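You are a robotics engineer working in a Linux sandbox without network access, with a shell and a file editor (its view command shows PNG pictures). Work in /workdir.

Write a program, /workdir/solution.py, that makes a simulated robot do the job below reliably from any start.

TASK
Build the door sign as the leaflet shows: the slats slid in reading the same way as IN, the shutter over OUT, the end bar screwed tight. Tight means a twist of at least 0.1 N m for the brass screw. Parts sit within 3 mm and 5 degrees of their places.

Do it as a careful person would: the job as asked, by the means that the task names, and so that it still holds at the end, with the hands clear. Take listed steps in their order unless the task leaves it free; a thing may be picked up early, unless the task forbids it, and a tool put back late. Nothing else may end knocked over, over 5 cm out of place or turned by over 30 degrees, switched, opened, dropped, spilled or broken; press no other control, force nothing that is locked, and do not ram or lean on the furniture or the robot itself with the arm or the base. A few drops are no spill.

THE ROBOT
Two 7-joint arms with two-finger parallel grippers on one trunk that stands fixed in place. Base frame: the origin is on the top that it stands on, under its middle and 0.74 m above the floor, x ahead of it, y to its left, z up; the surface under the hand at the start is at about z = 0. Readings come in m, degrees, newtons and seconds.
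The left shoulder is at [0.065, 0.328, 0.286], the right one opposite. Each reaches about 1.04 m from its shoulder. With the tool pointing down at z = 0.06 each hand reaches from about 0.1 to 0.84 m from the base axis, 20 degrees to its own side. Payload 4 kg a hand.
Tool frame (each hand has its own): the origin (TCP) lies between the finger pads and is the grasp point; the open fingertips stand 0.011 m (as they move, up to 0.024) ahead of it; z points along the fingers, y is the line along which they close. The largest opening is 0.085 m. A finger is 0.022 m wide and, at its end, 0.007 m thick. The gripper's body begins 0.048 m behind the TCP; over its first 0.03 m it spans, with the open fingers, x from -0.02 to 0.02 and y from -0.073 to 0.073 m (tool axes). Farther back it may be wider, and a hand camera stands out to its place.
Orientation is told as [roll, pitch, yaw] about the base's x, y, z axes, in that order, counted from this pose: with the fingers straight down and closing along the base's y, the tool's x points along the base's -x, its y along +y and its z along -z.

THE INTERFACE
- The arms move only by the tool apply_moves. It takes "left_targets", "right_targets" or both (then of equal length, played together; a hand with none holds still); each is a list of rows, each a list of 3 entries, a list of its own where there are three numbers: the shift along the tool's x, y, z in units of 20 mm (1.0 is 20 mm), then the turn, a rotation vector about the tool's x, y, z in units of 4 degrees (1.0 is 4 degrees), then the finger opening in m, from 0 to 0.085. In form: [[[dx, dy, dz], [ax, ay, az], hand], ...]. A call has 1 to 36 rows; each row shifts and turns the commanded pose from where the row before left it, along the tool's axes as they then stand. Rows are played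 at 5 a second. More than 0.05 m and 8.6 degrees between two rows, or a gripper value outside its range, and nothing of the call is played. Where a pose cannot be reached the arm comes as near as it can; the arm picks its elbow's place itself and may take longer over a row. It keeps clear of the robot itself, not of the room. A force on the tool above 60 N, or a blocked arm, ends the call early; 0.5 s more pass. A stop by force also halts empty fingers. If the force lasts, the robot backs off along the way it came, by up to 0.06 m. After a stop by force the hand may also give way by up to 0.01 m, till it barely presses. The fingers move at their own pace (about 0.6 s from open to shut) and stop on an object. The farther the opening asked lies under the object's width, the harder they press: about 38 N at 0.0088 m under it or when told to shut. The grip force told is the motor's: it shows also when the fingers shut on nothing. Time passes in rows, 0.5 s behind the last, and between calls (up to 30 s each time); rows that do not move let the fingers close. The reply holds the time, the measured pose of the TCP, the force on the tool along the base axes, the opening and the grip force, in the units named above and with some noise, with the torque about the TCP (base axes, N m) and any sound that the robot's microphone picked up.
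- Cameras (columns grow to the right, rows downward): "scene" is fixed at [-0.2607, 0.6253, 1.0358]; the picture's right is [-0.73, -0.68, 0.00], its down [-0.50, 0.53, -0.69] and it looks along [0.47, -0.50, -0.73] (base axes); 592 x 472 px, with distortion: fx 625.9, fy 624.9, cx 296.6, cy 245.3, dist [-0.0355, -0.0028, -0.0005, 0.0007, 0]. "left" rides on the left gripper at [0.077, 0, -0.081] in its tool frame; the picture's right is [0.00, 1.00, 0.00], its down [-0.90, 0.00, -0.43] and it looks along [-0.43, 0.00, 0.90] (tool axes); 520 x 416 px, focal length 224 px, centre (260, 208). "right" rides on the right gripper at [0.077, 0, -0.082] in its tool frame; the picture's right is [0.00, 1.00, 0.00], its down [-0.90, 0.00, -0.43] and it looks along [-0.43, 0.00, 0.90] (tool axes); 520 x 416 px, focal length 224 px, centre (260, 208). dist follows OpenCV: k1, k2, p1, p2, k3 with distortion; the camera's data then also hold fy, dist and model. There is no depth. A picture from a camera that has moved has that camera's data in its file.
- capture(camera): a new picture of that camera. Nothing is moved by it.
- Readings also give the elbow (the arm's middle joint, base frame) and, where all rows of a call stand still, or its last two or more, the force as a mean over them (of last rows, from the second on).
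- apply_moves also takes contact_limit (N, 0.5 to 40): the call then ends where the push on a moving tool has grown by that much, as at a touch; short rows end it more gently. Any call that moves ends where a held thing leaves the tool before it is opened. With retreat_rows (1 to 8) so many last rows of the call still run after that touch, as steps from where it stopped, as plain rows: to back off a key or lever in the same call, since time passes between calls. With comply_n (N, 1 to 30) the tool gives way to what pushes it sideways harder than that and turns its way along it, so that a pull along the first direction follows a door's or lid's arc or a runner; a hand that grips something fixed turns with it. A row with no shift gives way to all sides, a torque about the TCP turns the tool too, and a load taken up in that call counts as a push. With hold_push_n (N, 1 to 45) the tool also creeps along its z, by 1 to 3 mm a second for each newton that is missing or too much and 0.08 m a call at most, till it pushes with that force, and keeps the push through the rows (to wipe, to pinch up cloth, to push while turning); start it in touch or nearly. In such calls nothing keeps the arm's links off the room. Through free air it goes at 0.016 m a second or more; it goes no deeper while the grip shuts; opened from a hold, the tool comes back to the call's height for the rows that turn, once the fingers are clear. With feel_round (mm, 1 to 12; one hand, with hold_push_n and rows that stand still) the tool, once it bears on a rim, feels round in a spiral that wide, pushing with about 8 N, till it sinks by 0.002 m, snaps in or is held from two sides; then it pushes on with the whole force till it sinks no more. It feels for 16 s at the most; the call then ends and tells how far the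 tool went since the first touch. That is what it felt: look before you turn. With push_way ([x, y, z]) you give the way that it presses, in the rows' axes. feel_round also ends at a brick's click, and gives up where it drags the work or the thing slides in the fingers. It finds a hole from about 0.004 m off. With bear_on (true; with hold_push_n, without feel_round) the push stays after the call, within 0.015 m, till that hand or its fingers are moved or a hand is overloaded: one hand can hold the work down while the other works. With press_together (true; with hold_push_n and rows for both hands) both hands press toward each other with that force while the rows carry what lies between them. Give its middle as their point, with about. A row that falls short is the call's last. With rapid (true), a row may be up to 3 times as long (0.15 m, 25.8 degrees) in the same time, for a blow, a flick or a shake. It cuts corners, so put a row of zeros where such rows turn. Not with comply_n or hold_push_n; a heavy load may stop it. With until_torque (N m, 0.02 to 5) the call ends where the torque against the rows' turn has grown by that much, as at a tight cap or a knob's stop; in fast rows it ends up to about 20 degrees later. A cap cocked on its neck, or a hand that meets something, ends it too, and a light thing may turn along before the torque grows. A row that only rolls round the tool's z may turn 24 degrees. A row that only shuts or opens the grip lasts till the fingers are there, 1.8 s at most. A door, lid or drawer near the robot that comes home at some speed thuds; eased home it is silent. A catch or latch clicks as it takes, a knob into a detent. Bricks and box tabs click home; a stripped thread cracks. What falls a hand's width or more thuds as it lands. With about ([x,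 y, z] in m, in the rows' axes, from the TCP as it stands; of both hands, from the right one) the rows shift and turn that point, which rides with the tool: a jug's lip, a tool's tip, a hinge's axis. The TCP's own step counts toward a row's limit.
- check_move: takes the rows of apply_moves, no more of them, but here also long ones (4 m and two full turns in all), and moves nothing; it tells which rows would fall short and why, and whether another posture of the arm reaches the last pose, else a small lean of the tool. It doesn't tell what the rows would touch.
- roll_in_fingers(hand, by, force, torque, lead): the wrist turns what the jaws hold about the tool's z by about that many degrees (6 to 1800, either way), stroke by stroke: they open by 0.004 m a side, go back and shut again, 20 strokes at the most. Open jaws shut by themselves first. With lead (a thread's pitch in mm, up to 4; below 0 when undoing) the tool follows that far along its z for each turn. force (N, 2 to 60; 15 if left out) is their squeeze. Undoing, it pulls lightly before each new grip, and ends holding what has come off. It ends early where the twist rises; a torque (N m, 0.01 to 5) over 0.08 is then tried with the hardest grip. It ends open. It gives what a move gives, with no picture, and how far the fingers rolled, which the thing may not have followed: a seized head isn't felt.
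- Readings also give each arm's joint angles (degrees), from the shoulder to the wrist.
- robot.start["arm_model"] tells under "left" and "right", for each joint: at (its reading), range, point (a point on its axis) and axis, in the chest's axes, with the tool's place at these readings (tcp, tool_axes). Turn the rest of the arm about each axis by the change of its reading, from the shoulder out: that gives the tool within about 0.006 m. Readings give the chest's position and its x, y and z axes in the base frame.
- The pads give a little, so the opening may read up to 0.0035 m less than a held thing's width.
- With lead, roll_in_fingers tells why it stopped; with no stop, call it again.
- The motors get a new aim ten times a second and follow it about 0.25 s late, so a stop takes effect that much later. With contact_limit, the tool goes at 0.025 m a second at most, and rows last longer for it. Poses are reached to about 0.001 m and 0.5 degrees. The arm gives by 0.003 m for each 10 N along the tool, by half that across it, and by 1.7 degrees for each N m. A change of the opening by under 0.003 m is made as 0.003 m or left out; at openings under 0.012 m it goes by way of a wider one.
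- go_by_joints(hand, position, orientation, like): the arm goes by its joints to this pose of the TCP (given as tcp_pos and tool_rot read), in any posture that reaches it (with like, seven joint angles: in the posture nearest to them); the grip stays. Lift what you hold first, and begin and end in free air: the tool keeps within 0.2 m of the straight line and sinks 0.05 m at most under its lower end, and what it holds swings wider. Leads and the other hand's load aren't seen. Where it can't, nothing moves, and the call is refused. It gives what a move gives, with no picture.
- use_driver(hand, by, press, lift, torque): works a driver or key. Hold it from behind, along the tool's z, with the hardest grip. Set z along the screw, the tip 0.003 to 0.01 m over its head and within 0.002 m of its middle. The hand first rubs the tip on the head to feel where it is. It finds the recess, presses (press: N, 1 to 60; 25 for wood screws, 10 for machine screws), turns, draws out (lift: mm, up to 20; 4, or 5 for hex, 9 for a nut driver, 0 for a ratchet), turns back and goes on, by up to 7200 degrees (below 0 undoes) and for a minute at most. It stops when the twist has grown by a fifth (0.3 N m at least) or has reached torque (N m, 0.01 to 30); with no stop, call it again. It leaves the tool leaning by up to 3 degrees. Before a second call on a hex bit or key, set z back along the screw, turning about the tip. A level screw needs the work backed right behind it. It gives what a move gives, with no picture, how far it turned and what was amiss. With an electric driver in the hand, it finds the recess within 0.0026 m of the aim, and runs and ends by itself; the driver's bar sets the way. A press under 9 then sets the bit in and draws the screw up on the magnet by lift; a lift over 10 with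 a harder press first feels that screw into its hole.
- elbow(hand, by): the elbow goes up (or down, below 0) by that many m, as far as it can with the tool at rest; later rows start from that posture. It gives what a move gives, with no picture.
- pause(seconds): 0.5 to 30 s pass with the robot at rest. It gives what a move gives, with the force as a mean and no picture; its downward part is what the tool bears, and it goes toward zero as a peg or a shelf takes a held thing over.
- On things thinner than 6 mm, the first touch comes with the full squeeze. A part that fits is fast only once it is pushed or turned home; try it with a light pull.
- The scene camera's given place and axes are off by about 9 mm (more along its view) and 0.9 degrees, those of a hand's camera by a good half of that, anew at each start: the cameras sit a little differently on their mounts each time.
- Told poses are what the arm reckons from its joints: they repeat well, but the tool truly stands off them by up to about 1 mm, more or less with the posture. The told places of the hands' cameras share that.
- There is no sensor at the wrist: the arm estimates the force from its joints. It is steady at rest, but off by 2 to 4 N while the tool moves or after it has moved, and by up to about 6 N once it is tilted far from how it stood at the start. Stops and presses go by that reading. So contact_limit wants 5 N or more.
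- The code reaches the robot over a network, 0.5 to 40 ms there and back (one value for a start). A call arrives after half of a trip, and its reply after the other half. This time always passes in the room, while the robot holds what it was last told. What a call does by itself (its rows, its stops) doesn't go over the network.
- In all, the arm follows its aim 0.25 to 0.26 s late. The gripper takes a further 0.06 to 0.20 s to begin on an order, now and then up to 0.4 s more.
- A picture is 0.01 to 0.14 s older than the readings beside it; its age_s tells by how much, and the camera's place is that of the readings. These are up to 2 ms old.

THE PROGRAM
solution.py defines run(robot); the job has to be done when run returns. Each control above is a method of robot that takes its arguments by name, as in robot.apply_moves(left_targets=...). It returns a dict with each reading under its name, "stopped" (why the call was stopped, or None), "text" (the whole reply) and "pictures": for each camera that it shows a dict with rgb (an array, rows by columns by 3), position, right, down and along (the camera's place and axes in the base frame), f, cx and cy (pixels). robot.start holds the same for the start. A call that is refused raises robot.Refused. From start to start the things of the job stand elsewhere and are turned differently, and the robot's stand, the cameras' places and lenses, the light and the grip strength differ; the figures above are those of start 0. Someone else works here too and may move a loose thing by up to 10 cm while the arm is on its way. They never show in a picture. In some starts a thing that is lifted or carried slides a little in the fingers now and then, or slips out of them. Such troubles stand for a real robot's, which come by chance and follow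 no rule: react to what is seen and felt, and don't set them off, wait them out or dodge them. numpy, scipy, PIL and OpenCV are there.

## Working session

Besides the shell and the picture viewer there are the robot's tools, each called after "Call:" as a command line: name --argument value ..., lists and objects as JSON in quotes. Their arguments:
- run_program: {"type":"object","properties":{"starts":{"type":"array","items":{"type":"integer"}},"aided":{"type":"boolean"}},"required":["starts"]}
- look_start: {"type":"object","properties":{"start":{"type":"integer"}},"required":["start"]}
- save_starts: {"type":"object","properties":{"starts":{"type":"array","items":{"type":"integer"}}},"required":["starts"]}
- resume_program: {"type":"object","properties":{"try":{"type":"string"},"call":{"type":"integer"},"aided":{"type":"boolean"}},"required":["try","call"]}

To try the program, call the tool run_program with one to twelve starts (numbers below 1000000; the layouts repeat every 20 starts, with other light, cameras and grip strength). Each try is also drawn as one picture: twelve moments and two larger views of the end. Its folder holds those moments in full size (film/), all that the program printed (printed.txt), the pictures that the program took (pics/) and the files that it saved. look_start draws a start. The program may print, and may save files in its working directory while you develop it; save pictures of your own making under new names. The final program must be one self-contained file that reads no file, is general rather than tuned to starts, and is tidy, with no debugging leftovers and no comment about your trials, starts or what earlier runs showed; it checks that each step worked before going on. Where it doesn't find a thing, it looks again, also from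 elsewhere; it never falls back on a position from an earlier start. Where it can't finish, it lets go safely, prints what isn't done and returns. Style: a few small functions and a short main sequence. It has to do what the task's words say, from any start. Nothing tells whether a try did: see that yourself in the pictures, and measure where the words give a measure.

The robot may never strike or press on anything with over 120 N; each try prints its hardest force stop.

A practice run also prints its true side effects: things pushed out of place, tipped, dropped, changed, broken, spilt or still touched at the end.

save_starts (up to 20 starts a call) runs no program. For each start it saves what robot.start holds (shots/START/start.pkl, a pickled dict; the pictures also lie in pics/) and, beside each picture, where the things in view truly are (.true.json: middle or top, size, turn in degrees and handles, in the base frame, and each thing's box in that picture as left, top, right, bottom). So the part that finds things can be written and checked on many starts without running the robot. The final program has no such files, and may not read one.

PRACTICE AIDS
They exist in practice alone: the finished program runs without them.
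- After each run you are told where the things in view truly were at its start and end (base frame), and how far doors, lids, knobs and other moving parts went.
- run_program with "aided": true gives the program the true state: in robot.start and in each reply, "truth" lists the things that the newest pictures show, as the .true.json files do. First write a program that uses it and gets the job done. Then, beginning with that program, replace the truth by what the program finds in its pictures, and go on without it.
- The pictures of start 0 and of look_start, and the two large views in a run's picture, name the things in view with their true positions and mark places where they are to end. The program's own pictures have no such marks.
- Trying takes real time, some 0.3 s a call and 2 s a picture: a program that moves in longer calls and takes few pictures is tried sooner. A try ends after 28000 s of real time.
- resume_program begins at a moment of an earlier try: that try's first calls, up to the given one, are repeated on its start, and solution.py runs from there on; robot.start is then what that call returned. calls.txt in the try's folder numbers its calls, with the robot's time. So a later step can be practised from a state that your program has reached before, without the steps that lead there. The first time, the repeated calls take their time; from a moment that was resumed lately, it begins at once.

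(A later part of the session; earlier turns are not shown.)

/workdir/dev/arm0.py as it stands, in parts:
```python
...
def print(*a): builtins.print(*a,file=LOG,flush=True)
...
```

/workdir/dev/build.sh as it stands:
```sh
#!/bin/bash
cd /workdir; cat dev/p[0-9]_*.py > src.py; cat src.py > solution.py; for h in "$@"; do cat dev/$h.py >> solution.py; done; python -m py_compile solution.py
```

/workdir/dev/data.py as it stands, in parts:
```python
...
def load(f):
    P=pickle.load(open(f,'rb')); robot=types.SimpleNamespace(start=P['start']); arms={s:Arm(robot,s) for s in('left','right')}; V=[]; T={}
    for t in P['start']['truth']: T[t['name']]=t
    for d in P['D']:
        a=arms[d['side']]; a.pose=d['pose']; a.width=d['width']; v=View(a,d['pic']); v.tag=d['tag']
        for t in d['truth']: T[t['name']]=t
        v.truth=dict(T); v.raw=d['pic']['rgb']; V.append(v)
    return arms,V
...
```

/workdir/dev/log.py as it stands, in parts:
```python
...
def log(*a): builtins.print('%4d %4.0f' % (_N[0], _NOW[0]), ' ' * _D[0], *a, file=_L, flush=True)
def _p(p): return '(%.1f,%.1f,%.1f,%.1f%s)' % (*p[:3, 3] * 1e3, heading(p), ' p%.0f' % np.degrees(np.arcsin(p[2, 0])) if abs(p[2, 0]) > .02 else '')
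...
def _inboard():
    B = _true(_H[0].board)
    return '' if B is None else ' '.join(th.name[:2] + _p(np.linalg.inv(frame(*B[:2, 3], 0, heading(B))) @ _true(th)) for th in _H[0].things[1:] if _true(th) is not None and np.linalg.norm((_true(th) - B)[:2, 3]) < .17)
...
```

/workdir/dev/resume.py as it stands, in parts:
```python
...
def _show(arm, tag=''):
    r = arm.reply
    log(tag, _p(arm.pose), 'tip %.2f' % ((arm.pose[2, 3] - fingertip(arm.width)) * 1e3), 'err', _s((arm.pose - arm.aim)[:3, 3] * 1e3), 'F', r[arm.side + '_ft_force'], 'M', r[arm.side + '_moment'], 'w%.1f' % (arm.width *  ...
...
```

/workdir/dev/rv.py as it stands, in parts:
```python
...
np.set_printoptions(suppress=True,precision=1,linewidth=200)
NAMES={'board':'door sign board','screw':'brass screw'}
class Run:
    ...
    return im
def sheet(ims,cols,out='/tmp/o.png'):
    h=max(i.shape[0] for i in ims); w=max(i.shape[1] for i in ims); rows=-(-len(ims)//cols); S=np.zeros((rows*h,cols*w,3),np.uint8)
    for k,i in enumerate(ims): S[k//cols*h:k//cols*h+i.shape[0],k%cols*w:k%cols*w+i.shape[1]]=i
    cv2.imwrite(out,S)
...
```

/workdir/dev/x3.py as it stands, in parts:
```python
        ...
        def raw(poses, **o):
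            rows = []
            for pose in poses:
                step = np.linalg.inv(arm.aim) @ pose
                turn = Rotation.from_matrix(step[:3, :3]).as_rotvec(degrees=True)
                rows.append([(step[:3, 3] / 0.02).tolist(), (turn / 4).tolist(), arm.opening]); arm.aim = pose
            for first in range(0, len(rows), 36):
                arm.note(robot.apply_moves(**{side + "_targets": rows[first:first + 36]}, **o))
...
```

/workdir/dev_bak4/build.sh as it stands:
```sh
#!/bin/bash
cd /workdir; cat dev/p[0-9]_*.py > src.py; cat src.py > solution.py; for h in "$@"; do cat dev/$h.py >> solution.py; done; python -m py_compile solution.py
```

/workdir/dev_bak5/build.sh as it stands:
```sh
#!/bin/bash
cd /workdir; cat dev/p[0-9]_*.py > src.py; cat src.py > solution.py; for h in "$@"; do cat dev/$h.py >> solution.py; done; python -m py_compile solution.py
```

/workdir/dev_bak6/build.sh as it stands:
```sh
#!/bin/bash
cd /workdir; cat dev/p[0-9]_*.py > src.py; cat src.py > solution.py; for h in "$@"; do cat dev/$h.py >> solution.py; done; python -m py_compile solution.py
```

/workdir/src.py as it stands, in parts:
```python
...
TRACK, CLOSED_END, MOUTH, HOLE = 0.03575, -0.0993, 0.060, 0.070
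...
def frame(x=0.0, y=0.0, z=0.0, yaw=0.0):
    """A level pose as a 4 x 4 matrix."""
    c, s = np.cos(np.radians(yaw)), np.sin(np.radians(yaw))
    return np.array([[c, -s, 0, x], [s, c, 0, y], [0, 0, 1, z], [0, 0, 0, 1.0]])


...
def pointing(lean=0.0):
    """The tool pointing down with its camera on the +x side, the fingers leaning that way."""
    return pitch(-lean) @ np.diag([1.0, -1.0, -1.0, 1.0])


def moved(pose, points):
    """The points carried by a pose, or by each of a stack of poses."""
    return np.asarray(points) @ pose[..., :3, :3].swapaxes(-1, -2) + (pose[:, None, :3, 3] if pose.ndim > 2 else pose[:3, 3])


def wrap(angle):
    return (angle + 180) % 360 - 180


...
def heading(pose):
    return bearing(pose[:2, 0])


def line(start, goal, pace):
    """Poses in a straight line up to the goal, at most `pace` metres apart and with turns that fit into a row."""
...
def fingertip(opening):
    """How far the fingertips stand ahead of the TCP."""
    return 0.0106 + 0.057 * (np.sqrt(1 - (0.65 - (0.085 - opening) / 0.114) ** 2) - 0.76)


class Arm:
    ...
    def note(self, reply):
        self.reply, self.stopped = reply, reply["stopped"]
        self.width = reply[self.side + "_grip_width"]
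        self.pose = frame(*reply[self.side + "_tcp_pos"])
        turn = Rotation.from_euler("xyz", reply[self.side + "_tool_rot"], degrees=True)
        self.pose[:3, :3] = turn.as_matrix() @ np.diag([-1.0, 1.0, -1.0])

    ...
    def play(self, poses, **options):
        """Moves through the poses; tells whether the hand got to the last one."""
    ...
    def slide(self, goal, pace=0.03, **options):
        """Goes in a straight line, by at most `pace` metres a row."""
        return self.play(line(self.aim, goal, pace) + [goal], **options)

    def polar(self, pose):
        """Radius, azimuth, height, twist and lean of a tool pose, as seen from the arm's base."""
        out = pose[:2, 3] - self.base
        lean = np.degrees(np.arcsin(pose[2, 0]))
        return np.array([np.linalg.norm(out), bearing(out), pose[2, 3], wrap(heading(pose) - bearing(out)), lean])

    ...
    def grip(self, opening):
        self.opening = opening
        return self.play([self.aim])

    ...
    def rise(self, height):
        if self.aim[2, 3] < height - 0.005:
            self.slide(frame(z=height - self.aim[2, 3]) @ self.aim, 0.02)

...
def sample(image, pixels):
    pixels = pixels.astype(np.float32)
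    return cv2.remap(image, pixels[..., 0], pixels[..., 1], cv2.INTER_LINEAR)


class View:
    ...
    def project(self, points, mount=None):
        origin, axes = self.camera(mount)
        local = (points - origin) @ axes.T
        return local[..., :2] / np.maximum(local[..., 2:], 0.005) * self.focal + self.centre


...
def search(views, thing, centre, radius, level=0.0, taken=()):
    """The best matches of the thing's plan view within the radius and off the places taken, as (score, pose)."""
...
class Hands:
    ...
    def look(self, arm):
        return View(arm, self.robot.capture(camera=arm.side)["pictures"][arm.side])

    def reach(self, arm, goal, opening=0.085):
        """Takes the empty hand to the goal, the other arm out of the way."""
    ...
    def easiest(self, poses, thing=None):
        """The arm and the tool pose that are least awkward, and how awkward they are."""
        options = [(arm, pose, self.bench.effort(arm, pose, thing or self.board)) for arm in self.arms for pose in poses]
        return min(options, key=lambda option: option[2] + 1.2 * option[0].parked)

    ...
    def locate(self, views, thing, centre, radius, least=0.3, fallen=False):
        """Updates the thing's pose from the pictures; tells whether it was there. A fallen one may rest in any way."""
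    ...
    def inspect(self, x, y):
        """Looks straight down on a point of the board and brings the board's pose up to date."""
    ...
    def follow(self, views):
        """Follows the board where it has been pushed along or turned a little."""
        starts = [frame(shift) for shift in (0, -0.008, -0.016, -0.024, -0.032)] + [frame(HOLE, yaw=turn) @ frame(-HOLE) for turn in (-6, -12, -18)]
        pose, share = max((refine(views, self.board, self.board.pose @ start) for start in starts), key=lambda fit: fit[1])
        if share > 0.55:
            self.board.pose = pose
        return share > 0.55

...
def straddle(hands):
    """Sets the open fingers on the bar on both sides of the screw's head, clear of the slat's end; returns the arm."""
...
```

```bash
cd /workdir; cat > /tmp/head.py <<'E'
import sys; sys.path.insert(0,'dev')
from rv import *
rows=[]
for run in ('042_start10','042_start19','042_start1','042_start14','042_start17'):
    R=Run(run); import re
    ns=[int(m.group(1)) for l in open(f'runs/{run}/log.txt') for m in [re.search(r'inspect 0.07 0 -> v(\d+).*sc\(\d\d\.\d,[^,]*,1[78]',l)] if m][:8]
    row=[]
    for n in ns:
        v=R[n]; rec=[x for x in R.V if x['n']==n][0]
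        B=rec['poses']['board']; t=np.arange(-.009,.009,.0001)
        grid=moved(B@frame(HOLE,0,.030),np.stack([*np.meshgrid(t,-t),np.zeros((len(t),len(t)))],-1))
        im=sample(v.rgb,v.project(grid)).astype(np.uint8).copy()
        cv2.putText(im,'%d %d'%(n,rec['truth']['brass screw']['yaw']-heading(B)),(2,12),0,.45,(255,0,0),1)
        row.append(im)
    row+= [np.zeros_like(row[0])]*(8-len(row))
    rows.append(np.hstack(row))
cv2.imwrite('/tmp/o.png',np.vstack(rows)[...,::-1])
E
sed -n 1,30p dev/rv.py; python3 /tmp/head.py
```

```text
import pickle,glob,sys,types,json,os
sys.path.insert(0,'/workdir')
from src import *
np.set_printoptions(suppress=True,precision=1,linewidth=200)
NAMES={'board':'door sign board','screw':'brass screw'}
class Run:
    def __init__(s,name):
        s.dir='/workdir/runs/'+name; s.V=pickle.load(open(s.dir+'/views.pkl','rb'))
        s.files=[f for f in sorted(glob.glob(s.dir+'/pics/*.png'),key=lambda f:int(os.path.basename(f).split('_')[0])) if not os.path.basename(f).startswith('000_')]
        s.files=s.files[-len(s.V):]
        s.index={v['n']:i for i,v in enumerate(s.V)}
    def __getitem__(s,n):
        d=s.V[s.index[n]]; f=s.files[s.index[n]]; assert d['side'] in f
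        j=json.load(open(f[:-4]+'.json')); j=j.get('camera',j) if isinstance(j.get('camera'),dict) else j
        j['rgb']=cv2.imread(f)[...,::-1].copy()
        a=types.SimpleNamespace(pose=d['pose'],width=d['width'],mount=d['mount'],lever=d['lever'],held=d['held'],side=d['side'],load=d['load'] and [t for t in things() if t.name==d['load']][0])
        v=View(a,j); v.raw=j['rgb']; v.d=d; v.n=n; v.poses=d['poses']; v.truth=d['truth']; return v
def true(v,th):
    t=v.truth.get(NAMES.get(th.name,th.name))
    return None if t is None else frame(*t['centre'][:2],max(t['foot_top_z'][0],0),t['yaw']+(90 if th.name=='end bar' else 0))
def draw(v,solids,pose,k=2,span=3,im=None):
    im=cv2.resize(v.raw[...,::-1],None,fx=k,fy=k,interpolation=cv2.INTER_CUBIC) if im is None else im
    pts,nr=outline(v,solids,pose)
    for u in v.project(moved(pose,pts)): cv2.circle(im,tuple(int(x) for x in np.round((u+.5)*k-.5)),0,(0,0,255),-1)
    pts,nr,seen=edges(v,types.SimpleNamespace(solids=solids,marks=()),pose,span); k_=~np.isnan(seen); pts,nr,seen=pts[k_],nr[k_],seen[k_]; u=v.project(moved(pose,pts)); u=u+nr*(seen-(u*nr).sum(1))[:,None]
    for x in u: cv2.circle(im,tuple(int(y) for y in np.round((x+.5)*k-.5)),0,(0,255,0),-1)
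    return im
def sheet(ims,cols,out='/tmp/o.png'):
    h=max(i.shape[0] for i in ims); w=max(i.shape[1] for i in ims); rows=-(-len(ims)//cols); S=np.zeros((rows*h,cols*w,3),np.uint8)
    for k,i in enumerate(ims): S[k//cols*h:k//cols*h+i.shape[0],k%cols*w:k%cols*w+i.shape[1]]=iTraceback (most recent call last):
  File "/tmp/head.py", line 15, in <module>
    row+= [np.zeros_like(row[0])]*(8-len(row))
                         ~~~^^^
IndexError: list index out of range
```

View /tmp/o.png

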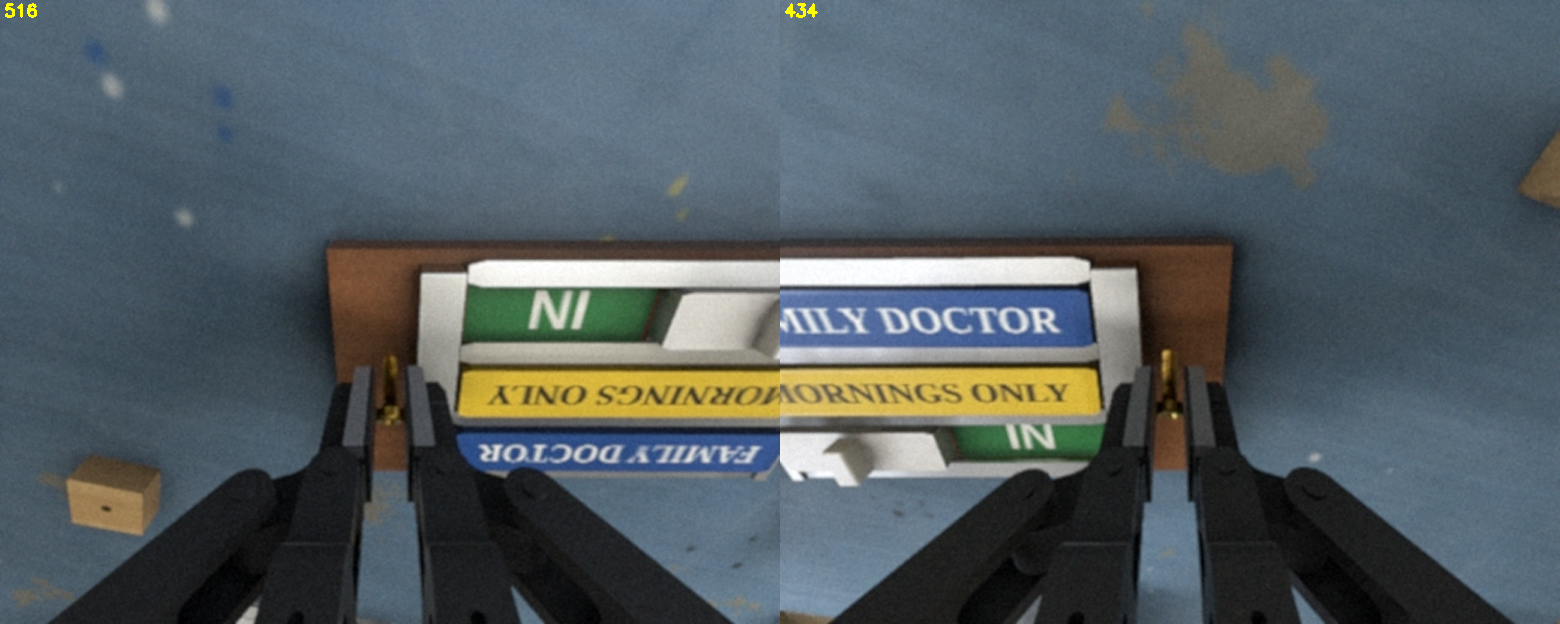

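```bash
cd /workdir; grep -E "inspect" runs/042_start10/log.txt | tail -3 | cut -c1-200; sed -i 's/inspect 0.07 0 -> v/inspect +0.07 0 -> v/' /tmp/head.py; python3 /tmp/head.py
```

```text
 451  897    inspect  0.07 0 -> v451 na(-19.7,35.2,22.0,0.0) ho(-20.2,-0.7,22.0,0.0) sh(-59.4,-36.7,27.0,-180.0) en(70.8,-0.6,18.0,-90.0) sc(70.0,-0.0,17.0,117.0)
 485  947    inspect  0.07 0 -> v485 na(-19.7,35.2,22.0,1.0) ho(-19.7,0.2,22.0,0.0) sh(-59.4,-36.7,27.0,-179.0) en(70.0,-0.0,18.0,-90.0) sc(70.0,-0.0,17.0,101.0)
 498  970   inspect  -0.0203 -0.03575 -> v498 na(-19.2,36.0,22.0,0.0) ho(-19.7,0.2,22.0,0.0) sh(-60.2,-36.1,27.0,-180.0) en(71.3,0.3,18.0,-90.0) sc(70.5,0.8,17.0,101.0)
```

View /tmp/o.png

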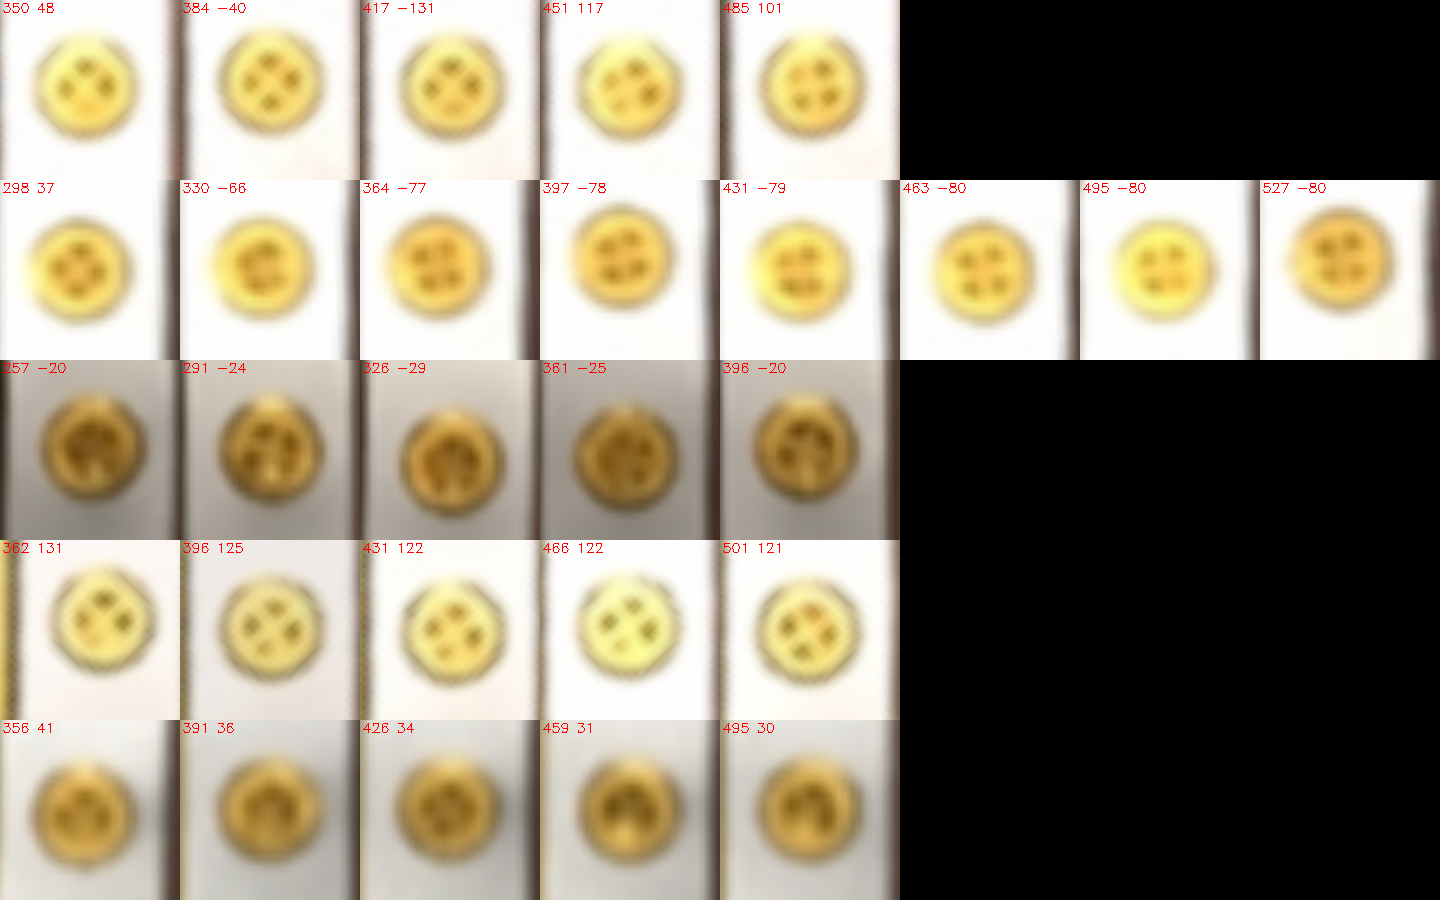

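```bash
cd /workdir
cat > dev/x1.py <<'E'


def _close(hands, tag):
    arm, pose, _ = hands.easiest([hands.board.pose @ frame(HOLE, 0, 0.055, yaw) @ frame(-0.077) @ pointing() for yaw in (180, 135, 225, 90, 270, 45, 315, 0)])
    arm.rise(0.06)
    hands.reach(arm, pose)
    v = hands.look(arm); hands.follow([v])
    log('RESULT', tag, 'v%d' % v.n, _T['brass screw']['yaw'] - _T['door sign board']['yaw'], 'board', _T['door sign board']['yaw'], _inboard())


def _strokes(hands, n, step, count, **opt):
    arm, axis = straddle(hands), hands.board.pose @ frame(HOLE)
    base = arm.aim
    first = axis @ frame(yaw=14) @ np.linalg.inv(axis) @ base
    for _ in range(n):
        arm.slide(frame(z=0.002) @ arm.aim)
        arm.slide(frame(z=0.002) @ first)
        arm.slide(first)
        arm.grip(0.0)
        w0 = arm.width
        rows = []
        for k in range(1, count + 1):
            pose = axis @ frame(yaw=14 - step * k) @ np.linalg.inv(axis) @ base
            d = np.linalg.inv(arm.aim) @ pose
            rows.append([(d[:3, 3] / 0.02).tolist(), (Rotation.from_matrix(d[:3, :3]).as_rotvec(degrees=True) / 4).tolist(), 0.0]); arm.aim = pose
        arm.note(hands.robot.apply_moves(**{arm.side + '_targets': rows}, **opt))
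        _show(arm, 'w0 %.1f' % (w0 * 1e3))
        arm.grip(0.018)


def trial(hands):
    _close(hands, 'start')
    for tag, args, opt in (('slow', (4, 4, 8), {}), ('slow', (4, 4, 8), {}), ('8', (4, 8, 4), {}), ('8', (4, 8, 4), {}), ('16', (4, 16, 2), dict(rapid=True)), ('16', (4, 16, 2), dict(rapid=True)),
                           ('25', (4, 25, 1), dict(rapid=True)), ('25', (4, 25, 1), dict(rapid=True)), ('slow', (4, 4, 8), {})):
        _strokes(hands, *args, **opt)
        _close(hands, tag)
E
echo '{"runs":["042_start19"],"call":364,"fitted":["screw"]}' > dev/resume.json; dev/build.sh log resume x1
```

```text
(no output)
```

Call:
resume_program --try "042_start19" --call 364 --aided true

```text
start 19: the program ran to its end; ended at 1090 s after 299 calls; force stops 0; side effects: none; picture: runs/043_start19/film.png
truly, at the start (base frame, m): door sign board middle [0.234, 0.022, 0.012], turned -92.0 degrees; name slat middle [0.456, 0.109, 0.006], turned -88.0 degrees; hours slat middle [0.35, 0.034, 0.006], turned -88.0 degrees; shutter middle [0.446, -0.14, 0.011], turned 61.0 degrees; end bar middle [0.198, -0.135, 0.008], turned -94.0 degrees; brass screw middle [0.501, -0.05, 0.004], turned -46.0 degrees; screw holder middle [0.418, -0.235, 0.009], turned -90.0 degrees; letter c middle [0.441, 0.301, 0.008], turned -104.0 degrees; leaflet middle [0.632, -0.03, 0.133], turned -90.0 degrees; mug middle [0.65, -0.41, 0.048], turned 130.0 degrees; cross screwdriver middle [0.244, 0.227, 0.015], turned 155.0 degrees; letter e middle [0.433, 0.38, 0.008], turned -84.0 degrees; letter i middle [0.441, 0.46, 0.008], turned -110.0 degrees; insulating tape middle [0.66, 0.41, 0.01], turned 90.0 degrees
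truly, at the end (base frame, m): door sign board middle [0.208, 0.028, 0.012], turned -64.0 degrees; name slat middle [0.232, 0.061, 0.022], turned -64.0 degrees; hours slat middle [0.2, 0.046, 0.022], turned -64.0 degrees; shutter middle [0.15, 0.065, 0.027], turned 116.0 degrees; end bar middle [0.239, -0.035, 0.018], turned -64.0 degrees; brass screw middle [0.239, -0.035, 0.017], turned -145.0 degrees; screw holder middle [0.418, -0.235, 0.009], turned -90.0 degrees; cross screwdriver middle [0.244, 0.227, 0.015], turned 155.0 degrees
```

```bash
cd /workdir; grep -E "RESULT|w0" runs/043_start19/log.txt | sed -E 's/ +/ /g; s/\([-0-9.,]+\) tip/tip/; s/na\(.*//' | cut -c1-150
```

```text
 366 704 RESULT start v366 -77.0 board -63.0 
 375 720 w0 10.5 tip 26.02 err [-0.026, 0.073, 0.4] F [-0.9, -0.4, 1.5] M [-0.13, -0.11, -0.03] w10.5 20.7 q7 -3.9 
 381 727 w0 10.5 tip 25.92 err [0.174, -0.127, 0.3] F [-1.9, -1.5, 0.9] M [0.07, -0.33, -0.04] w10.5 20.4 q7 -4.2 
 387 734 w0 10.5 tip 25.82 err [0.274, -0.127, 0.2] F [-0.6, -0.6, 0.4] M [-0.29, -0.21, -0.02] w10.5 20.8 q7 -3.9 
 393 742 w0 10.5 tip 25.82 err [0.374, -0.027, 0.2] F [-1.3, -1.0, 2.1] M [0.19, -0.17, -0.05] w10.5 20.6 q7 -3.9 
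 399 750 RESULT slow v399 -78.0 board -63.0 
 408 765 w0 10.5 tip 26.12 err [0.44, 0.168, 0.6] F [-2.7, -0.6, 1.6] M [-0.04, -0.39, -0.13] w10.5 21.2 q7 -3.0 
 414 773 w0 10.5 tip 26.02 err [0.54, 0.268, 0.5] F [-1.3, -0.1, 2.7] M [-0.16, -0.13, 0.03] w10.5 20.4 q7 -2.9 
 420 780 w0 10.5 tip 26.02 err [0.74, 0.468, 0.5] F [-0.8, -1.0, 1.9] M [0.09, -0.35, -0.17] w10.5 20.9 q7 -2.8 
 426 788 w0 10.5 tip 25.92 err [1.24, 0.468, 0.4] F [-0.4, 0.9, -0.5] M [-0.14, -0.03, -0.08] w10.5 21.3 q7 -2.8 
 432 796 RESULT slow v432 -79.0 board -63.0 
 441 811 w0 10.5 tip 25.92 err [0.721, -0.058, 0.4] F [-0.4, 0.5, 2.7] M [-0.02, -0.16, -0.09] w10.5 20.9 q7 -2.4 
 447 818 w0 10.5 tip 25.92 err [0.721, 0.242, 0.4] F [-0.9, -2.0, 1.7] M [0.04, -0.26, -0.04] w10.5 21.2 q7 -2.7 
 453 825 w0 10.5 tip 26.02 err [1.021, 0.842, 0.5] F [-0.6, 1.2, 2.6] M [0.04, -0.37, 0.0] w10.5 20.7 q7 -2.6 
 459 831 w0 10.5 tip 25.82 err [1.221, 0.642, 0.3] F [-0.6, 0.4, 1.7] M [-0.05, -0.22, 0.09] w10.5 20.4 q7 -2.6 
 465 839 RESULT 8 v465 -80.0 board -63.0 
 474 854 w0 10.5 tip 25.92 err [0.267, -0.174, 0.3] F [0.4, 0.4, 0.5] M [-0.08, -0.21, 0.0] w10.5 20.9 q7 -2.7 
 480 860 w0 10.5 tip 25.82 err [-0.233, -0.074, 0.2] F [0.3, -1.5, 0.9] M [-0.08, -0.14, -0.03] w10.5 20.1 q7 -2.7 
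 486 867 w0 10.5 tip 25.82 err [-0.133, -0.074, 0.2] F [-0.8, -0.9, 3.2] M [0.11, -0.21, -0.09] w10.5 21.4 q7 -2.3 
 492 874 w0 10.5 tip 25.82 err [-0.233, 0.426, 0.2] F [0.2, -1.1, 2.0] M [0.02, -0.39, -0.02] w10.5 20.8 q7 -2.5 
 498 882 RESULT 8 v498 -80.0 board -63.0 
 507 896 w0 10.5 tip 25.92 err [0.607, 0.347, 0.1] F [0.4, 0.7, 2.2] M [-0.07, -0.41, -0.09] w10.5 20.6 q7 -2.1 
 513 902 w0 10.5 tip 26.12 err [-0.093, -0.353, 0.3] F [-1.2, -0.1, 1.5] M [-0.06, -0.14, -0.04] w10.5 20.9 q7 -1.8 
 519 909 w0 10.5 tip 26.02 err [0.507, 0.247, 0.2] F [-0.3, 0.2, 2.5] M [0.08, -0.1, -0.06] w10.5 20.3 q7 -2.0 
 525 916 w0 10.5 tip 25.92 err [0.707, 0.447, 0.1] F [0.1, -1.6, 0.0] M [0.01, -0.34, -0.02] w10.5 21.0 q7 -2.0 
 531 923 RESULT 16 v531 -81.0 board -63.0 
 540 937 w0 10.5 tip 25.82 err [-0.052, 0.452, 0.1] F [0.5, 0.3, 2.2] M [0.12, -0.17, -0.11] w10.5 20.3 q7 -1.8 
 546 944 w0 10.5 tip 25.82 err [-0.352, -0.048, 0.1] F [-0.5, 1.0, 1.2] M [-0.02, -0.31, -0.01] w10.5 20.7 q7 -1.4 
 552 950 w0 10.5 tip 25.92 err [-0.652, 0.252, 0.2] F [-1.7, 0.2, 1.4] M [-0.02, -0.25, 0.0] w10.5 20.8 q7 -2.2 
 558 957 w0 10.5 tip 25.92 err [-0.052, -0.048, 0.2] F [-1.1, 0.3, 3.5] M [0.0, -0.21, -0.05] w10.5 21.0 q7 -2.0 
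 564 964 RESULT 16 v564 -80.0 board -64.0 
 573 979 w0 10.5 tip 25.92 err [0.485, 0.397, 0.4] F [1.4, 1.1, 1.6] M [0.01, -0.26, 0.0] w10.5 21.1 q7 -6.8 
 579 985 w0 10.5 tip 25.72 err [0.385, -0.703, 0.2] F [-1.7, -1.3, 1.9] M [0.01, -0.26, -0.06] w10.5 21.0 q7 -6.4 
 585 991 w0 10.5 tip 26.02 err [0.385, 0.597, 0.5] F [-0.2, -0.1, -0.3] M [0.06, -0.21, -0.06] w10.5 20.9 q7 -6.3 
 591 998 w0 10.5 tip 26.22 err [0.785, 0.097, 0.7] F [-0.4, -0.9, 2.2] M [0.03, -0.34, -0.25] w10.5 21.5 q7 -6.5 
 597 1006 RESULT 25 v597 -80.0 board -64.0 
 606 1019 w0 10.5 tip 25.92 err [-0.228, 1.033, 0.2] F [-0.8, -0.6, 3.4] M [0.14, -0.3, 0.06] w10.5 20.7 q7 -6.2 
 612 1025 w0 10.5 tip 25.92 err [-0.528, 0.533, 0.2] F [-1.1, -0.1, 2.1] M [-0.09, -0.25, -0.12] w10.5 20.4 q7 -6.3 
 618 1031 w0 10.5 tip 26.02 err [-0.328, 0.933, 0.3] F [0.7, 0.5, 1.2] M [-0.04, -0.01, -0.09] w10.5 20.7 q7 -6.4 
 624 1037 w0 10.5 tip 25.92 err [-0.828, 0.833, 0.2] F [-1.2, -1.5, 2.2] M [-0.02, -0.22, -0.21] w10.5 20.5 q7 -6.7 
 630 1045 RESULT 25 v630 -81.0 board -64.0 
 639 1060 w0 10.5 tip 25.82 err [0.532, 0.166, 0.3] F [-2.5, -1.1, 1.7] M [0.16, -0.36, 0.08] w10.5 21.0 q7 -1.3 
 645 1068 w0 10.5 tip 25.82 err [0.732, -0.034, 0.3] F [-2.1, -1.7, 0.9] M [0.18, -0.11, 0.02] w10.5 21.1 q7 -1.3 
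 651 1075 w0 10.5 tip 25.92 err [1.032, -0.134, 0.4] F [-0.3, -1.1, 0.8] M [0.07, -0.03, -0.08] w10.5 20.1 q7 -1.4 
 657 1082 w0 10.5 tip 25.92 err [1.432, -0.734, 0.4] F [-0.2, -1.2, 2.0] M [0.02, -0.14, -0.02] w10.5 20.6 q7 -1.3 
 663 1090 RESULT slow v663 -81.0 board -64.0 
```

```bash
cd /workdir; python3 - <<'E'
import pickle
V=pickle.load(open('runs/043_start19/views.pkl','rb'))
print(V[-1]['truth']['brass screw'])
E
cat > /tmp/head2.py <<'E'
import sys; sys.path.insert(0,'dev')
from rv import *
R=Run(sys.argv[1]); ims=[]
for rec in R.V[:int(sys.argv[2])]:
    v=R[rec['n']]; B=rec['poses']['board']; t=np.arange(-.009,.009,.0001)
    grid=moved(B@frame(HOLE,0,.030),np.stack([*np.meshgrid(t,-t),np.zeros((len(t),len(t)))],-1))
    im=sample(v.rgb,v.project(grid)).astype(np.uint8)[...,::-1].copy()
    cv2.putText(im,'%d %d'%(v.n,rec['truth']['brass screw']['yaw']-heading(B)),(2,12),0,.45,(0,0,255),1); ims.append(im)
sheet(ims,5); S=cv2.imread('/tmp/o.png'); raw=v.raw[...,::-1]
O=np.zeros((max(S.shape[0],416),S.shape[1]+520,3),np.uint8); O[:S.shape[0],:S.shape[1]]=S; O[:416,S.shape[1]:]=raw; cv2.imwrite('/tmp/o.png',O)
E
python3 /tmp/head2.py 043_start19 10
```

```text
{'name': 'brass screw', 'centre': [0.239, -0.035, 0.017], 'size': [0.011, 0.011, 0.026], 'yaw': -145.0, 'tilt': 0, 'foot_top_z': [0.004, 0.03]}
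```

View /tmp/o.png

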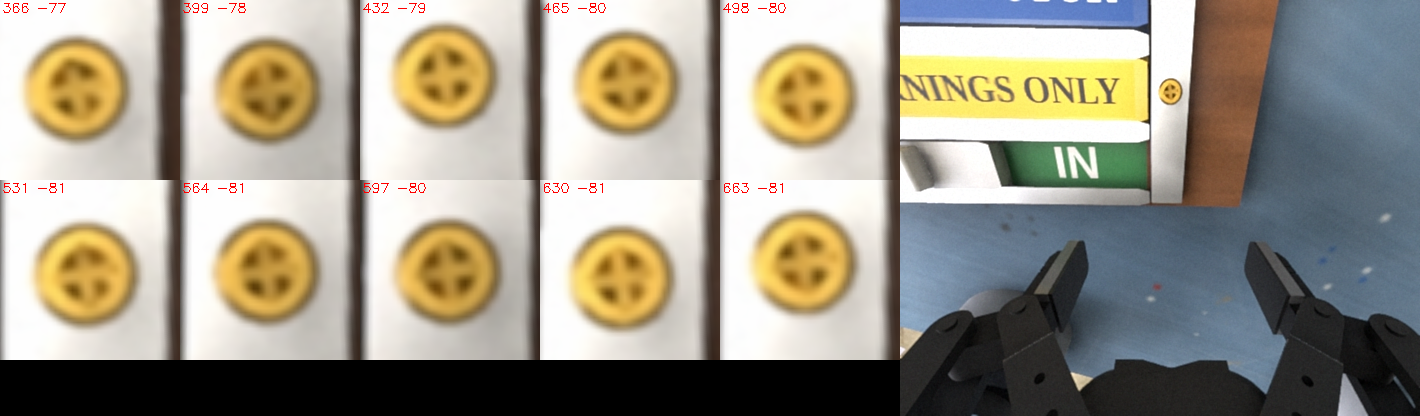

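```bash
cd /workdir; cat > dev/x1.py <<'E'


def _see(hands, tag):
    arm, pose, _ = hands.easiest([hands.board.pose @ frame(0.03, 0, 0.125, yaw) @ frame(-0.077) @ pointing() for yaw in (180, 135, 225, 90, 270, 45, 315, 0)])
    arm.rise(0.06)
    hands.reach(arm, pose)
    v = hands.look(arm)
    hands.follow([v]) or hands.locate([v], hands.board, hands.board.pose[:2, 3], 0.1)
    log('RESULT', tag, 'v%d' % v.n, _T['brass screw']['yaw'] - _T['door sign board']['yaw'], 'board', _T['door sign board']['yaw'], _p(hands.board.pose @ frame(HOLE)))


def _drag(hands, dy):
    arm, axis = straddle(hands), hands.board.pose @ frame(HOLE)
    base = arm.aim
    at = lambda t: axis @ frame(0, dy * t, 0, 12 - 30 * t) @ np.linalg.inv(axis) @ base
    arm.slide(frame(z=0.002) @ arm.aim)
    arm.slide(frame(z=0.002) @ at(0))
    arm.slide(frame(z=0.0003) @ at(0))
    arm.grip(0.0)
    arm.play([frame(z=0.0003) @ at(t) for t in np.linspace(0, 1, 9)[1:]])
    _show(arm, 'drag')
    arm.grip(0.018)
    hands.board.pose = axis @ frame(0, dy, 0, -3 if dy < 0 else 0) @ frame(-HOLE)


def _press(hands, opening, force):
    arm, axis = hands.easiest([hands.board.pose @ frame(HOLE, 0, 0.05) @ pointing()])[0], hands.board.pose @ frame(HOLE)
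    start = arm.at(*arm.polar(axis)[:2], 0.031 + fingertip(opening), 60)
    hands.reach(arm, frame(z=0.02) @ start, 0.02)
    arm.grip(opening)
    arm.slide(start, 0.005)
    arm.slide(frame(z=-0.004) @ start, 0.001, contact_limit=5)
    _show(arm, 'touch')
    arm.note(hands.robot.apply_moves(**{arm.side + '_targets': [[[0, 0, 0], [0, 0, 0], opening]] * 5 + [[[0, 0, 0], [0, 0, 2], opening]] * 12}, hold_push_n=force))
    _show(arm, 'press')
    arm.aim, arm.adrift = arm.pose, True
    arm.slide(frame(z=0.03) @ arm.aim)


def trial(hands):
    _see(hands, 'start')
    for dy in (0.03, -0.03, 0.03, -0.03):
        _drag(hands, dy)
        _see(hands, 'drag %g' % dy)
    for opening, force in ((0.0, 45), (0.006, 45), (0.008, 30), (0.008, 45), (0.009, 30)):
        _press(hands, opening, force)
        _see(hands, 'press %g %g' % (opening, force))
E
dev/build.sh log resume x1
```

```text
(no output)
```

Call:
resume_program --try "042_start19" --call 364 --aided true

```text
start 19: the program ran to its end; ended at 892 s after 117 calls; force stops 0; side effects: none; picture: runs/044_start19/film.png
truly, at the start (base frame, m): door sign board middle [0.234, 0.022, 0.012], turned -92.0 degrees; name slat middle [0.456, 0.109, 0.006], turned -88.0 degrees; hours slat middle [0.35, 0.034, 0.006], turned -88.0 degrees; shutter middle [0.446, -0.14, 0.011], turned 61.0 degrees; end bar middle [0.198, -0.135, 0.008], turned -94.0 degrees; brass screw middle [0.501, -0.05, 0.004], turned -46.0 degrees; screw holder middle [0.418, -0.235, 0.009], turned -90.0 degrees; letter c middle [0.441, 0.301, 0.008], turned -104.0 degrees; leaflet middle [0.632, -0.03, 0.133], turned -90.0 degrees; mug middle [0.65, -0.41, 0.048], turned 130.0 degrees; cross screwdriver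 middle [0.244, 0.227, 0.015], turned 155.0 degrees; letter e middle [0.433, 0.38, 0.008], turned -84.0 degrees; letter i middle [0.441, 0.46, 0.008], turned -110.0 degrees; insulating tape middle [0.66, 0.41, 0.01], turned 90.0 degrees
truly, at the end (base frame, m): door sign board middle [0.216, 0.025, 0.012], turned -66.0 degrees; name slat middle [0.241, 0.057, 0.022], turned -66.0 degrees; hours slat middle [0.208, 0.043, 0.022], turned -66.0 degrees; shutter middle [0.159, 0.064, 0.027], turned 113.0 degrees; end bar middle [0.244, -0.04, 0.018], turned -67.0 degrees; brass screw middle [0.244, -0.04, 0.017], turned -147.0 degrees; cross screwdriver middle [0.244, 0.227, 0.015], turned 155.0 degrees; screw holder middle [0.418, -0.235, 0.009], turned -90.0 degrees
```

```bash
cd /workdir; grep -E "RESULT|drag|press|touch \(|Error|!" runs/044_start19/log.txt | sed -E 's/ +/ /g; s/\([-0-9.,]+\) tip/tip/; s/err \[[^]]*\]//' | cut -c1-150
```

```text
 366 703 RESULT start v366 -77.0 board -63.0 (239.6,-34.7,0.0,-62.7)
 374 717 drag tip 26.02  F [-4.1, -2.0, 1.1] M [-0.02, -0.53, 0.05] w10.9 21.1 q7 1.8 
 380 725 RESULT drag 0.03 v380 -77.0 board -57.0 (265.5,-20.2,0.0,-56.1)
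 388 738 drag tip 26.02  F [0.8, 1.2, 3.5] M [0.11, -0.27, -0.12] w10.5 21.1 q7 -8.6 
 394 746 RESULT drag -0.03 v394 -77.0 board -66.0 (240.2,-36.5,0.0,-64.9)
 402 760 drag tip 26.02  F [-4.0, -1.4, 1.0] M [0.06, -0.66, -0.11] w10.9 20.6 q7 0.9 
 408 767 RESULT drag 0.03 v408 -78.0 board -58.0 (267.8,-23.1,0.0,-57.9)
 420 788 drag tip 25.62  F [2.7, 1.8, 6.5] M [-0.1, -0.03, -0.17] w10.5 20.9 q7 -9.2 
 426 796 RESULT drag -0.03 v426 -77.0 board -67.0 (243.6,-38.3,0.0,-65.9)
 431 804 touch tip 29.48  F [-0.7, -1.8, 6.4] M [0.23, -0.25, -0.05] w0.0 11.1 q7 -64.4 
 432 808 press tip 29.28  F [-7.1, 1.9, 44.8] M [0.08, -0.14, 0.07] w0.0 10.3 q7 5.1 
 434 811 ! l wanted (242.7,-43.8,83.3,-99.4) at (244.0,-38.9,63.2,-99.3) w0.0 None [42, 39, -32, 111, 32, 39, 7]
 438 817 RESULT press 0 45 v438 -78.0 board -67.0 (243.7,-38.3,0.0,-66.0)
 442 823 touch tip 29.72  F [-1.1, -1.1, 2.8] M [0.11, -0.29, 0.04] w4.3 0.4 q7 -67.6 stopped in row 5 (left hand): the force on the tool changed 
 443 828 press tip 28.53  F [-7.6, 3.0, 44.2] M [0.27, 0.02, 0.01] w8.6 2.7 q7 2.6 
 444 828 ! l wanted (242.4,-44.0,82.8,-99.8) at (244.3,-38.7,62.0,-99.6) w5.1 stopped in row 3 (left hand): the held thing left the tool; the commande
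 448 834 RESULT press 0.006 45 v448 -80.0 board -66.0 (243.7,-38.3,0.0,-65.9)
 453 842 touch tip 29.44  F [-0.8, -0.3, 7.5] M [0.07, -0.19, -0.07] w8.2 0.0 q7 -69.9 
 454 846 press tip 28.62  F [-4.9, -0.4, 27.8] M [-0.2, -0.03, 0.05] w10.1 1.5 q7 1.0 
 456 849 ! l wanted (243.2,-43.7,82.9,-99.6) at (244.1,-38.9,69.7,-99.6) w8.6 None [38, 40, -37, 111, 35, 41, 3]
 460 855 RESULT press 0.008 30 v460 -80.0 board -66.0 (243.6,-38.6,0.0,-66.0)
 464 861 touch tip 29.34  F [-1.9, 0.0, 4.2] M [0.11, -0.38, -0.06] w8.2 0.1 q7 -71.1 stopped in row 5 (left hand): the force on the tool changed 
 465 866 press tip 27.53  F [-7.5, 1.8, 47.8] M [0.35, -0.51, 0.01] w13.3 6.9 q7 -0.2 
 466 866 ! l wanted (242.2,-44.1,81.8,-99.8) at (243.6,-39.6,57.4,-99.6) w6.6 stopped in row 2 (left hand): the held thing left the tool; the commande
 470 872 RESULT press 0.008 45 v470 -81.0 board -66.0 (243.9,-38.3,0.0,-65.9)
 474 879 touch tip 29.44  F [-1.7, 0.2, 2.2] M [0.01, -0.51, 0.04] w8.2 0.0 q7 -72.3 stopped in row 6 (left hand): the force on the tool changed 
 475 883 press tip 28.82  F [-4.9, -0.6, 29.7] M [0.35, -0.02, -0.04] w10.1 1.5 q7 -0.7 
 477 886 ! l wanted (242.5,-42.9,83.1,-99.3) at (243.7,-39.1,70.0,-99.3) w8.2 None [38, 40, -38, 111, 37, 42, 1]
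 481 892 RESULT press 0.009 30 v481 -81.0 board -66.0 (243.9,-38.5,0.0,-65.9)
```

```bash
cd /workdir; cat > dev/x1.py <<'E'


def _rows(arm, items):
    rows = []
    for pose, opening in items:
        for p in line(arm.aim, pose, 0.048):
            d = np.linalg.inv(arm.aim) @ p
            rows.append([(d[:3, 3] / 0.02).tolist(), (Rotation.from_matrix(d[:3, :3]).as_rotvec(degrees=True) / 4).tolist(), opening]); arm.aim = p
    return rows


def trial(hands):
    thr = {0.0: 0.12, 0.018: 0.06}
    for k in range(64):
        if k % 16 == 0:
            hands.inspect(HOLE, 0)
            arm, axis = straddle(hands), hands.board.pose @ frame(HOLE)
            base = frame(z=0.0005) @ arm.aim
            at = lambda a, z=0: frame(z=z) @ axis @ frame(yaw=a) @ np.linalg.inv(axis) @ base
        opening = (0.0, 0.018)[k % 2]
        send = lambda items, **o: arm.note(hands.robot.apply_moves(**{arm.side + '_targets': _rows(arm, items)}, **o))
        send([(arm.aim, 0.018)] * 4 + [(frame(z=0.002) @ arm.aim, 0.018), (at(18, 0.002), 0.018), (at(14), 0.018)] + [(at(14), opening)] * 7)
        m0 = arm.reply[arm.side + '_moment'][2]
        send([(at(a), opening) for a in range(10, -19, -4)], until_torque=round(thr[opening], 3))
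        log('TRY', 'grip' if not opening else 'air', '%.2f' % thr[opening], 'trip' if arm.stopped else 'no', 'turned %.0f' % wrap(heading(at(14)) - heading(arm.pose)), m0, arm.reply[arm.side + '_moment'][2], 'w%.1f' % (arm.width * 1e3), 'tip %.1f' % ((arm.pose[2, 3] - fingertip(arm.width)) * 1e3), arm.stopped if k < 6 else '')
        thr[opening] = max(0.02, thr[opening] + (0.02 if arm.stopped else -0.02))
        if arm.stopped:
            arm.aim = arm.pose
    arm.adrift = True
    hands.inspect(HOLE, 0)
E
dev/build.sh log resume x1
```

```text
(no output)
```

Call:
resume_program --try "042_start19" --call 364 --aided true

```text
start 19: the program ran to its end; ended at 1149 s after 158 calls; force stops 0; side effects: none; picture: runs/045_start19/film.png
truly, at the start (base frame, m): door sign board middle [0.234, 0.022, 0.012], turned -92.0 degrees; name slat middle [0.456, 0.109, 0.006], turned -88.0 degrees; hours slat middle [0.35, 0.034, 0.006], turned -88.0 degrees; shutter middle [0.446, -0.14, 0.011], turned 61.0 degrees; end bar middle [0.198, -0.135, 0.008], turned -94.0 degrees; brass screw middle [0.501, -0.05, 0.004], turned -46.0 degrees; screw holder middle [0.418, -0.235, 0.009], turned -90.0 degrees; letter c middle [0.441, 0.301, 0.008], turned -104.0 degrees; leaflet middle [0.632, -0.03, 0.133], turned -90.0 degrees; mug middle [0.65, -0.41, 0.048], turned 130.0 degrees; cross screwdriver middle [0.244, 0.227, 0.015], turned 155.0 degrees; letter e middle [0.433, 0.38, 0.008], turned -84.0 degrees; letter i middle [0.441, 0.46, 0.008], turned -110.0 degrees; insulating tape middle [0.66, 0.41, 0.01], turned 90.0 degrees
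truly, at the end (base frame, m): door sign board middle [0.208, 0.027, 0.012], turned -64.0 degrees; name slat middle [0.232, 0.061, 0.022], turned -64.0 degrees; hours slat middle [0.2, 0.045, 0.022], turned -64.0 degrees; shutter middle [0.15, 0.065, 0.027], turned 116.0 degrees; end bar middle [0.239, -0.036, 0.018], turned -64.0 degrees; brass screw middle [0.239, -0.036, 0.017], turned -145.0 degrees; screw holder middle [0.418, -0.235, 0.009], turned -90.0 degrees; cross screwdriver middle [0.244, 0.227, 0.015], turned 155.0 degrees
```

```bash
cd /workdir; for k in grip air; do grep -E "TRY $k" runs/045_start19/log.txt | sed -E 's/ +/ /g; s/.*TRY [a-z]* //; s/turned //; s/ tip.*//' | tr '\n' ';'; echo; done; grep TRY runs/045_start19/log.txt | head -6 | cut -c1-300; grep -E "inspect|Error" runs/045_start19/log.txt | sed -E 's/.*(sc\()/\1/'; grep TRY runs/045_start19/log.txt | grep -o "tip [0-9.]*" | cut -c5- | tr '\n' ' '
```

```text
0.12 no 32 0.03 -0.01 w10.5;0.10 trip 31 -0.02 0.08 w10.5;0.12 trip 6 -0.13 -0.04 w10.5;0.14 trip 4 -0.17 -0.04 w10.5;0.16 no 32 -0.11 -0.05 w10.5;0.14 no 32 0.19 0.09 w10.5;0.12 trip 7 -0.12 0.06 w10.5;0.14 no 32 -0.03 -0.01 w10.5;0.12 no 32 -0.01 0.02 w10.5;0.10 no 32 0.01 -0.09 w10.5;0.08 no 32 0.01 -0.14 w10.5;0.06 trip 2 0.02 0.07 w10.5;0.08 trip 4 -0.09 0.03 w10.5;0.10 trip 9 -0.04 0.02 w10.5;0.12 no 32 -0.02 -0.01 w10.5;0.10 trip 4 -0.13 -0.08 w10.5;0.12 trip 32 -0.02 0.06 w10.5;0.14 no 32 -0.01 -0.01 w10.5;0.12 no 32 0.04 -0.14 w10.5;0.10 no 32 -0.01 0.02 w10.5;0.08 no 32 -0.01 -0.11 w10.5;0.06 trip 4 -0.1 -0.09 w10.5;0.08 trip 10 -0.08 0.07 w10.5;0.10 no 32 -0.05 -0.1 w10.5;0.08 trip 2 -0.12 0.08 w10.5;0.10 no 32 0.0 -0.01 w10.5;0.08 trip 8 -0.01 0.05 w10.5;0.10 trip 4 -0.08 -0.12 w10.5;0.12 no 32 0.04 -0.02 w10.5;0.10 no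 32 0.13 0.01 w10.5;0.08 trip 10 -0.07 0.01 w10.5;0.10 trip 5 -0.08 0.05 w10.5;
0.06 no 32 0.08 -0.07 w18.3;0.04 trip 3 -0.03 0.04 w18.3;0.06 no 32 0.06 -0.09 w17.5;0.04 trip 18 -0.04 -0.04 w17.9;0.06 trip 4 -0.12 -0.1 w18.3;0.08 no 32 -0.05 0.0 w18.3;0.06 no 32 -0.01 -0.04 w17.5;0.04 no 32 -0.01 -0.15 w18.3;0.02 no 32 0.12 -0.07 w18.3;0.02 trip 9 0.02 0.0 w18.3;0.04 trip 29 -0.04 0.03 w18.3;0.06 no 32 0.07 0.05 w17.9;0.04 trip 10 -0.09 -0.11 w17.9;0.06 trip 9 -0.1 -0.01 w17.5;0.08 trip 11 -0.01 -0.03 w18.3;0.10 no 32 0.05 -0.09 w17.9;0.08 trip 22 -0.07 -0.05 w18.3;0.10 no 32 0.05 0.13 w18.3;0.08 trip 12 -0.08 0.01 w18.3;0.10 trip 29 -0.08 -0.13 w18.3;0.12 no 32 0.0 -0.12 w18.3;0.10 trip 7 -0.05 -0.13 w17.5;0.12 no 32 -0.07 -0.15 w17.5;0.10 trip 10 -0.08 0.07 w18.3;0.12 trip 12 -0.1 -0.03 w17.9;0.14 no 32 0.01 0.01 w18.3;0.12 no 32 -0.01 -0.04 w17.5;0.10 no 32 0.01 -0.08 w17.9;0.08 trip 28 0.01 0.13 w18.3;0.10 no 32 0.12 0.1 w18.3;0.08 trip 9 -0.09 0.05 w17.5;0.10 no 32 0.04 0.02 w17.9;
 371  718  TRY grip 0.12 no turned 32 0.03 -0.01 w10.5 tip 26.2 None
 373  724  TRY air 0.06 no turned 32 0.08 -0.07 w18.3 tip 26.0 None
 375  731  TRY grip 0.10 trip turned 31 -0.02 0.08 w10.5 tip 26.0 stopped in row 8 (left hand): the torque grew by the amount asked; the commanded pose is now the measured one
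 377  736  TRY air 0.04 trip turned 3 -0.03 0.04 w18.3 tip 26.4 stopped in row 2 (left hand): the torque grew by the amount asked; the commanded pose is now the measured one
 379  741  TRY grip 0.12 trip turned 6 -0.13 -0.04 w10.5 tip 26.8 stopped in row 3 (left hand): the torque grew by the amount asked; the commanded pose is now the measured one
 381  747  TRY air 0.06 no turned 32 0.06 -0.09 w17.5 tip 26.1 None
sc(70.2,-1.0,17.0,-77.0)
sc(70.2,-1.0,17.0,-79.0)
sc(70.2,0.2,17.0,-79.0)
sc(70.2,0.2,17.0,-80.0)
sc(70.2,0.2,17.0,-81.0)
26.2 26.0 26.0 26.4 26.8 26.1 26.4 26.3 26.0 26.5 26.1 26.6 26.7 26.4 25.7 26.2 26.1 26.4 25.9 26.5 25.8 26.1 25.9 26.0 25.9 26.2 26.3 26.1 26.0 26.3 26.5 26.3 25.8 26.7 26.1 26.4 26.5 26.4 26.5 25.9 25.9 26.4 26.8 26.3 25.6 26.7 25.9 26.4 26.1 26.3 26.1 26.1 25.9 26.5 26.3 26.3 26.1 26.0 26.8 26.5 26.3 26.1 26.5 26.7 
```

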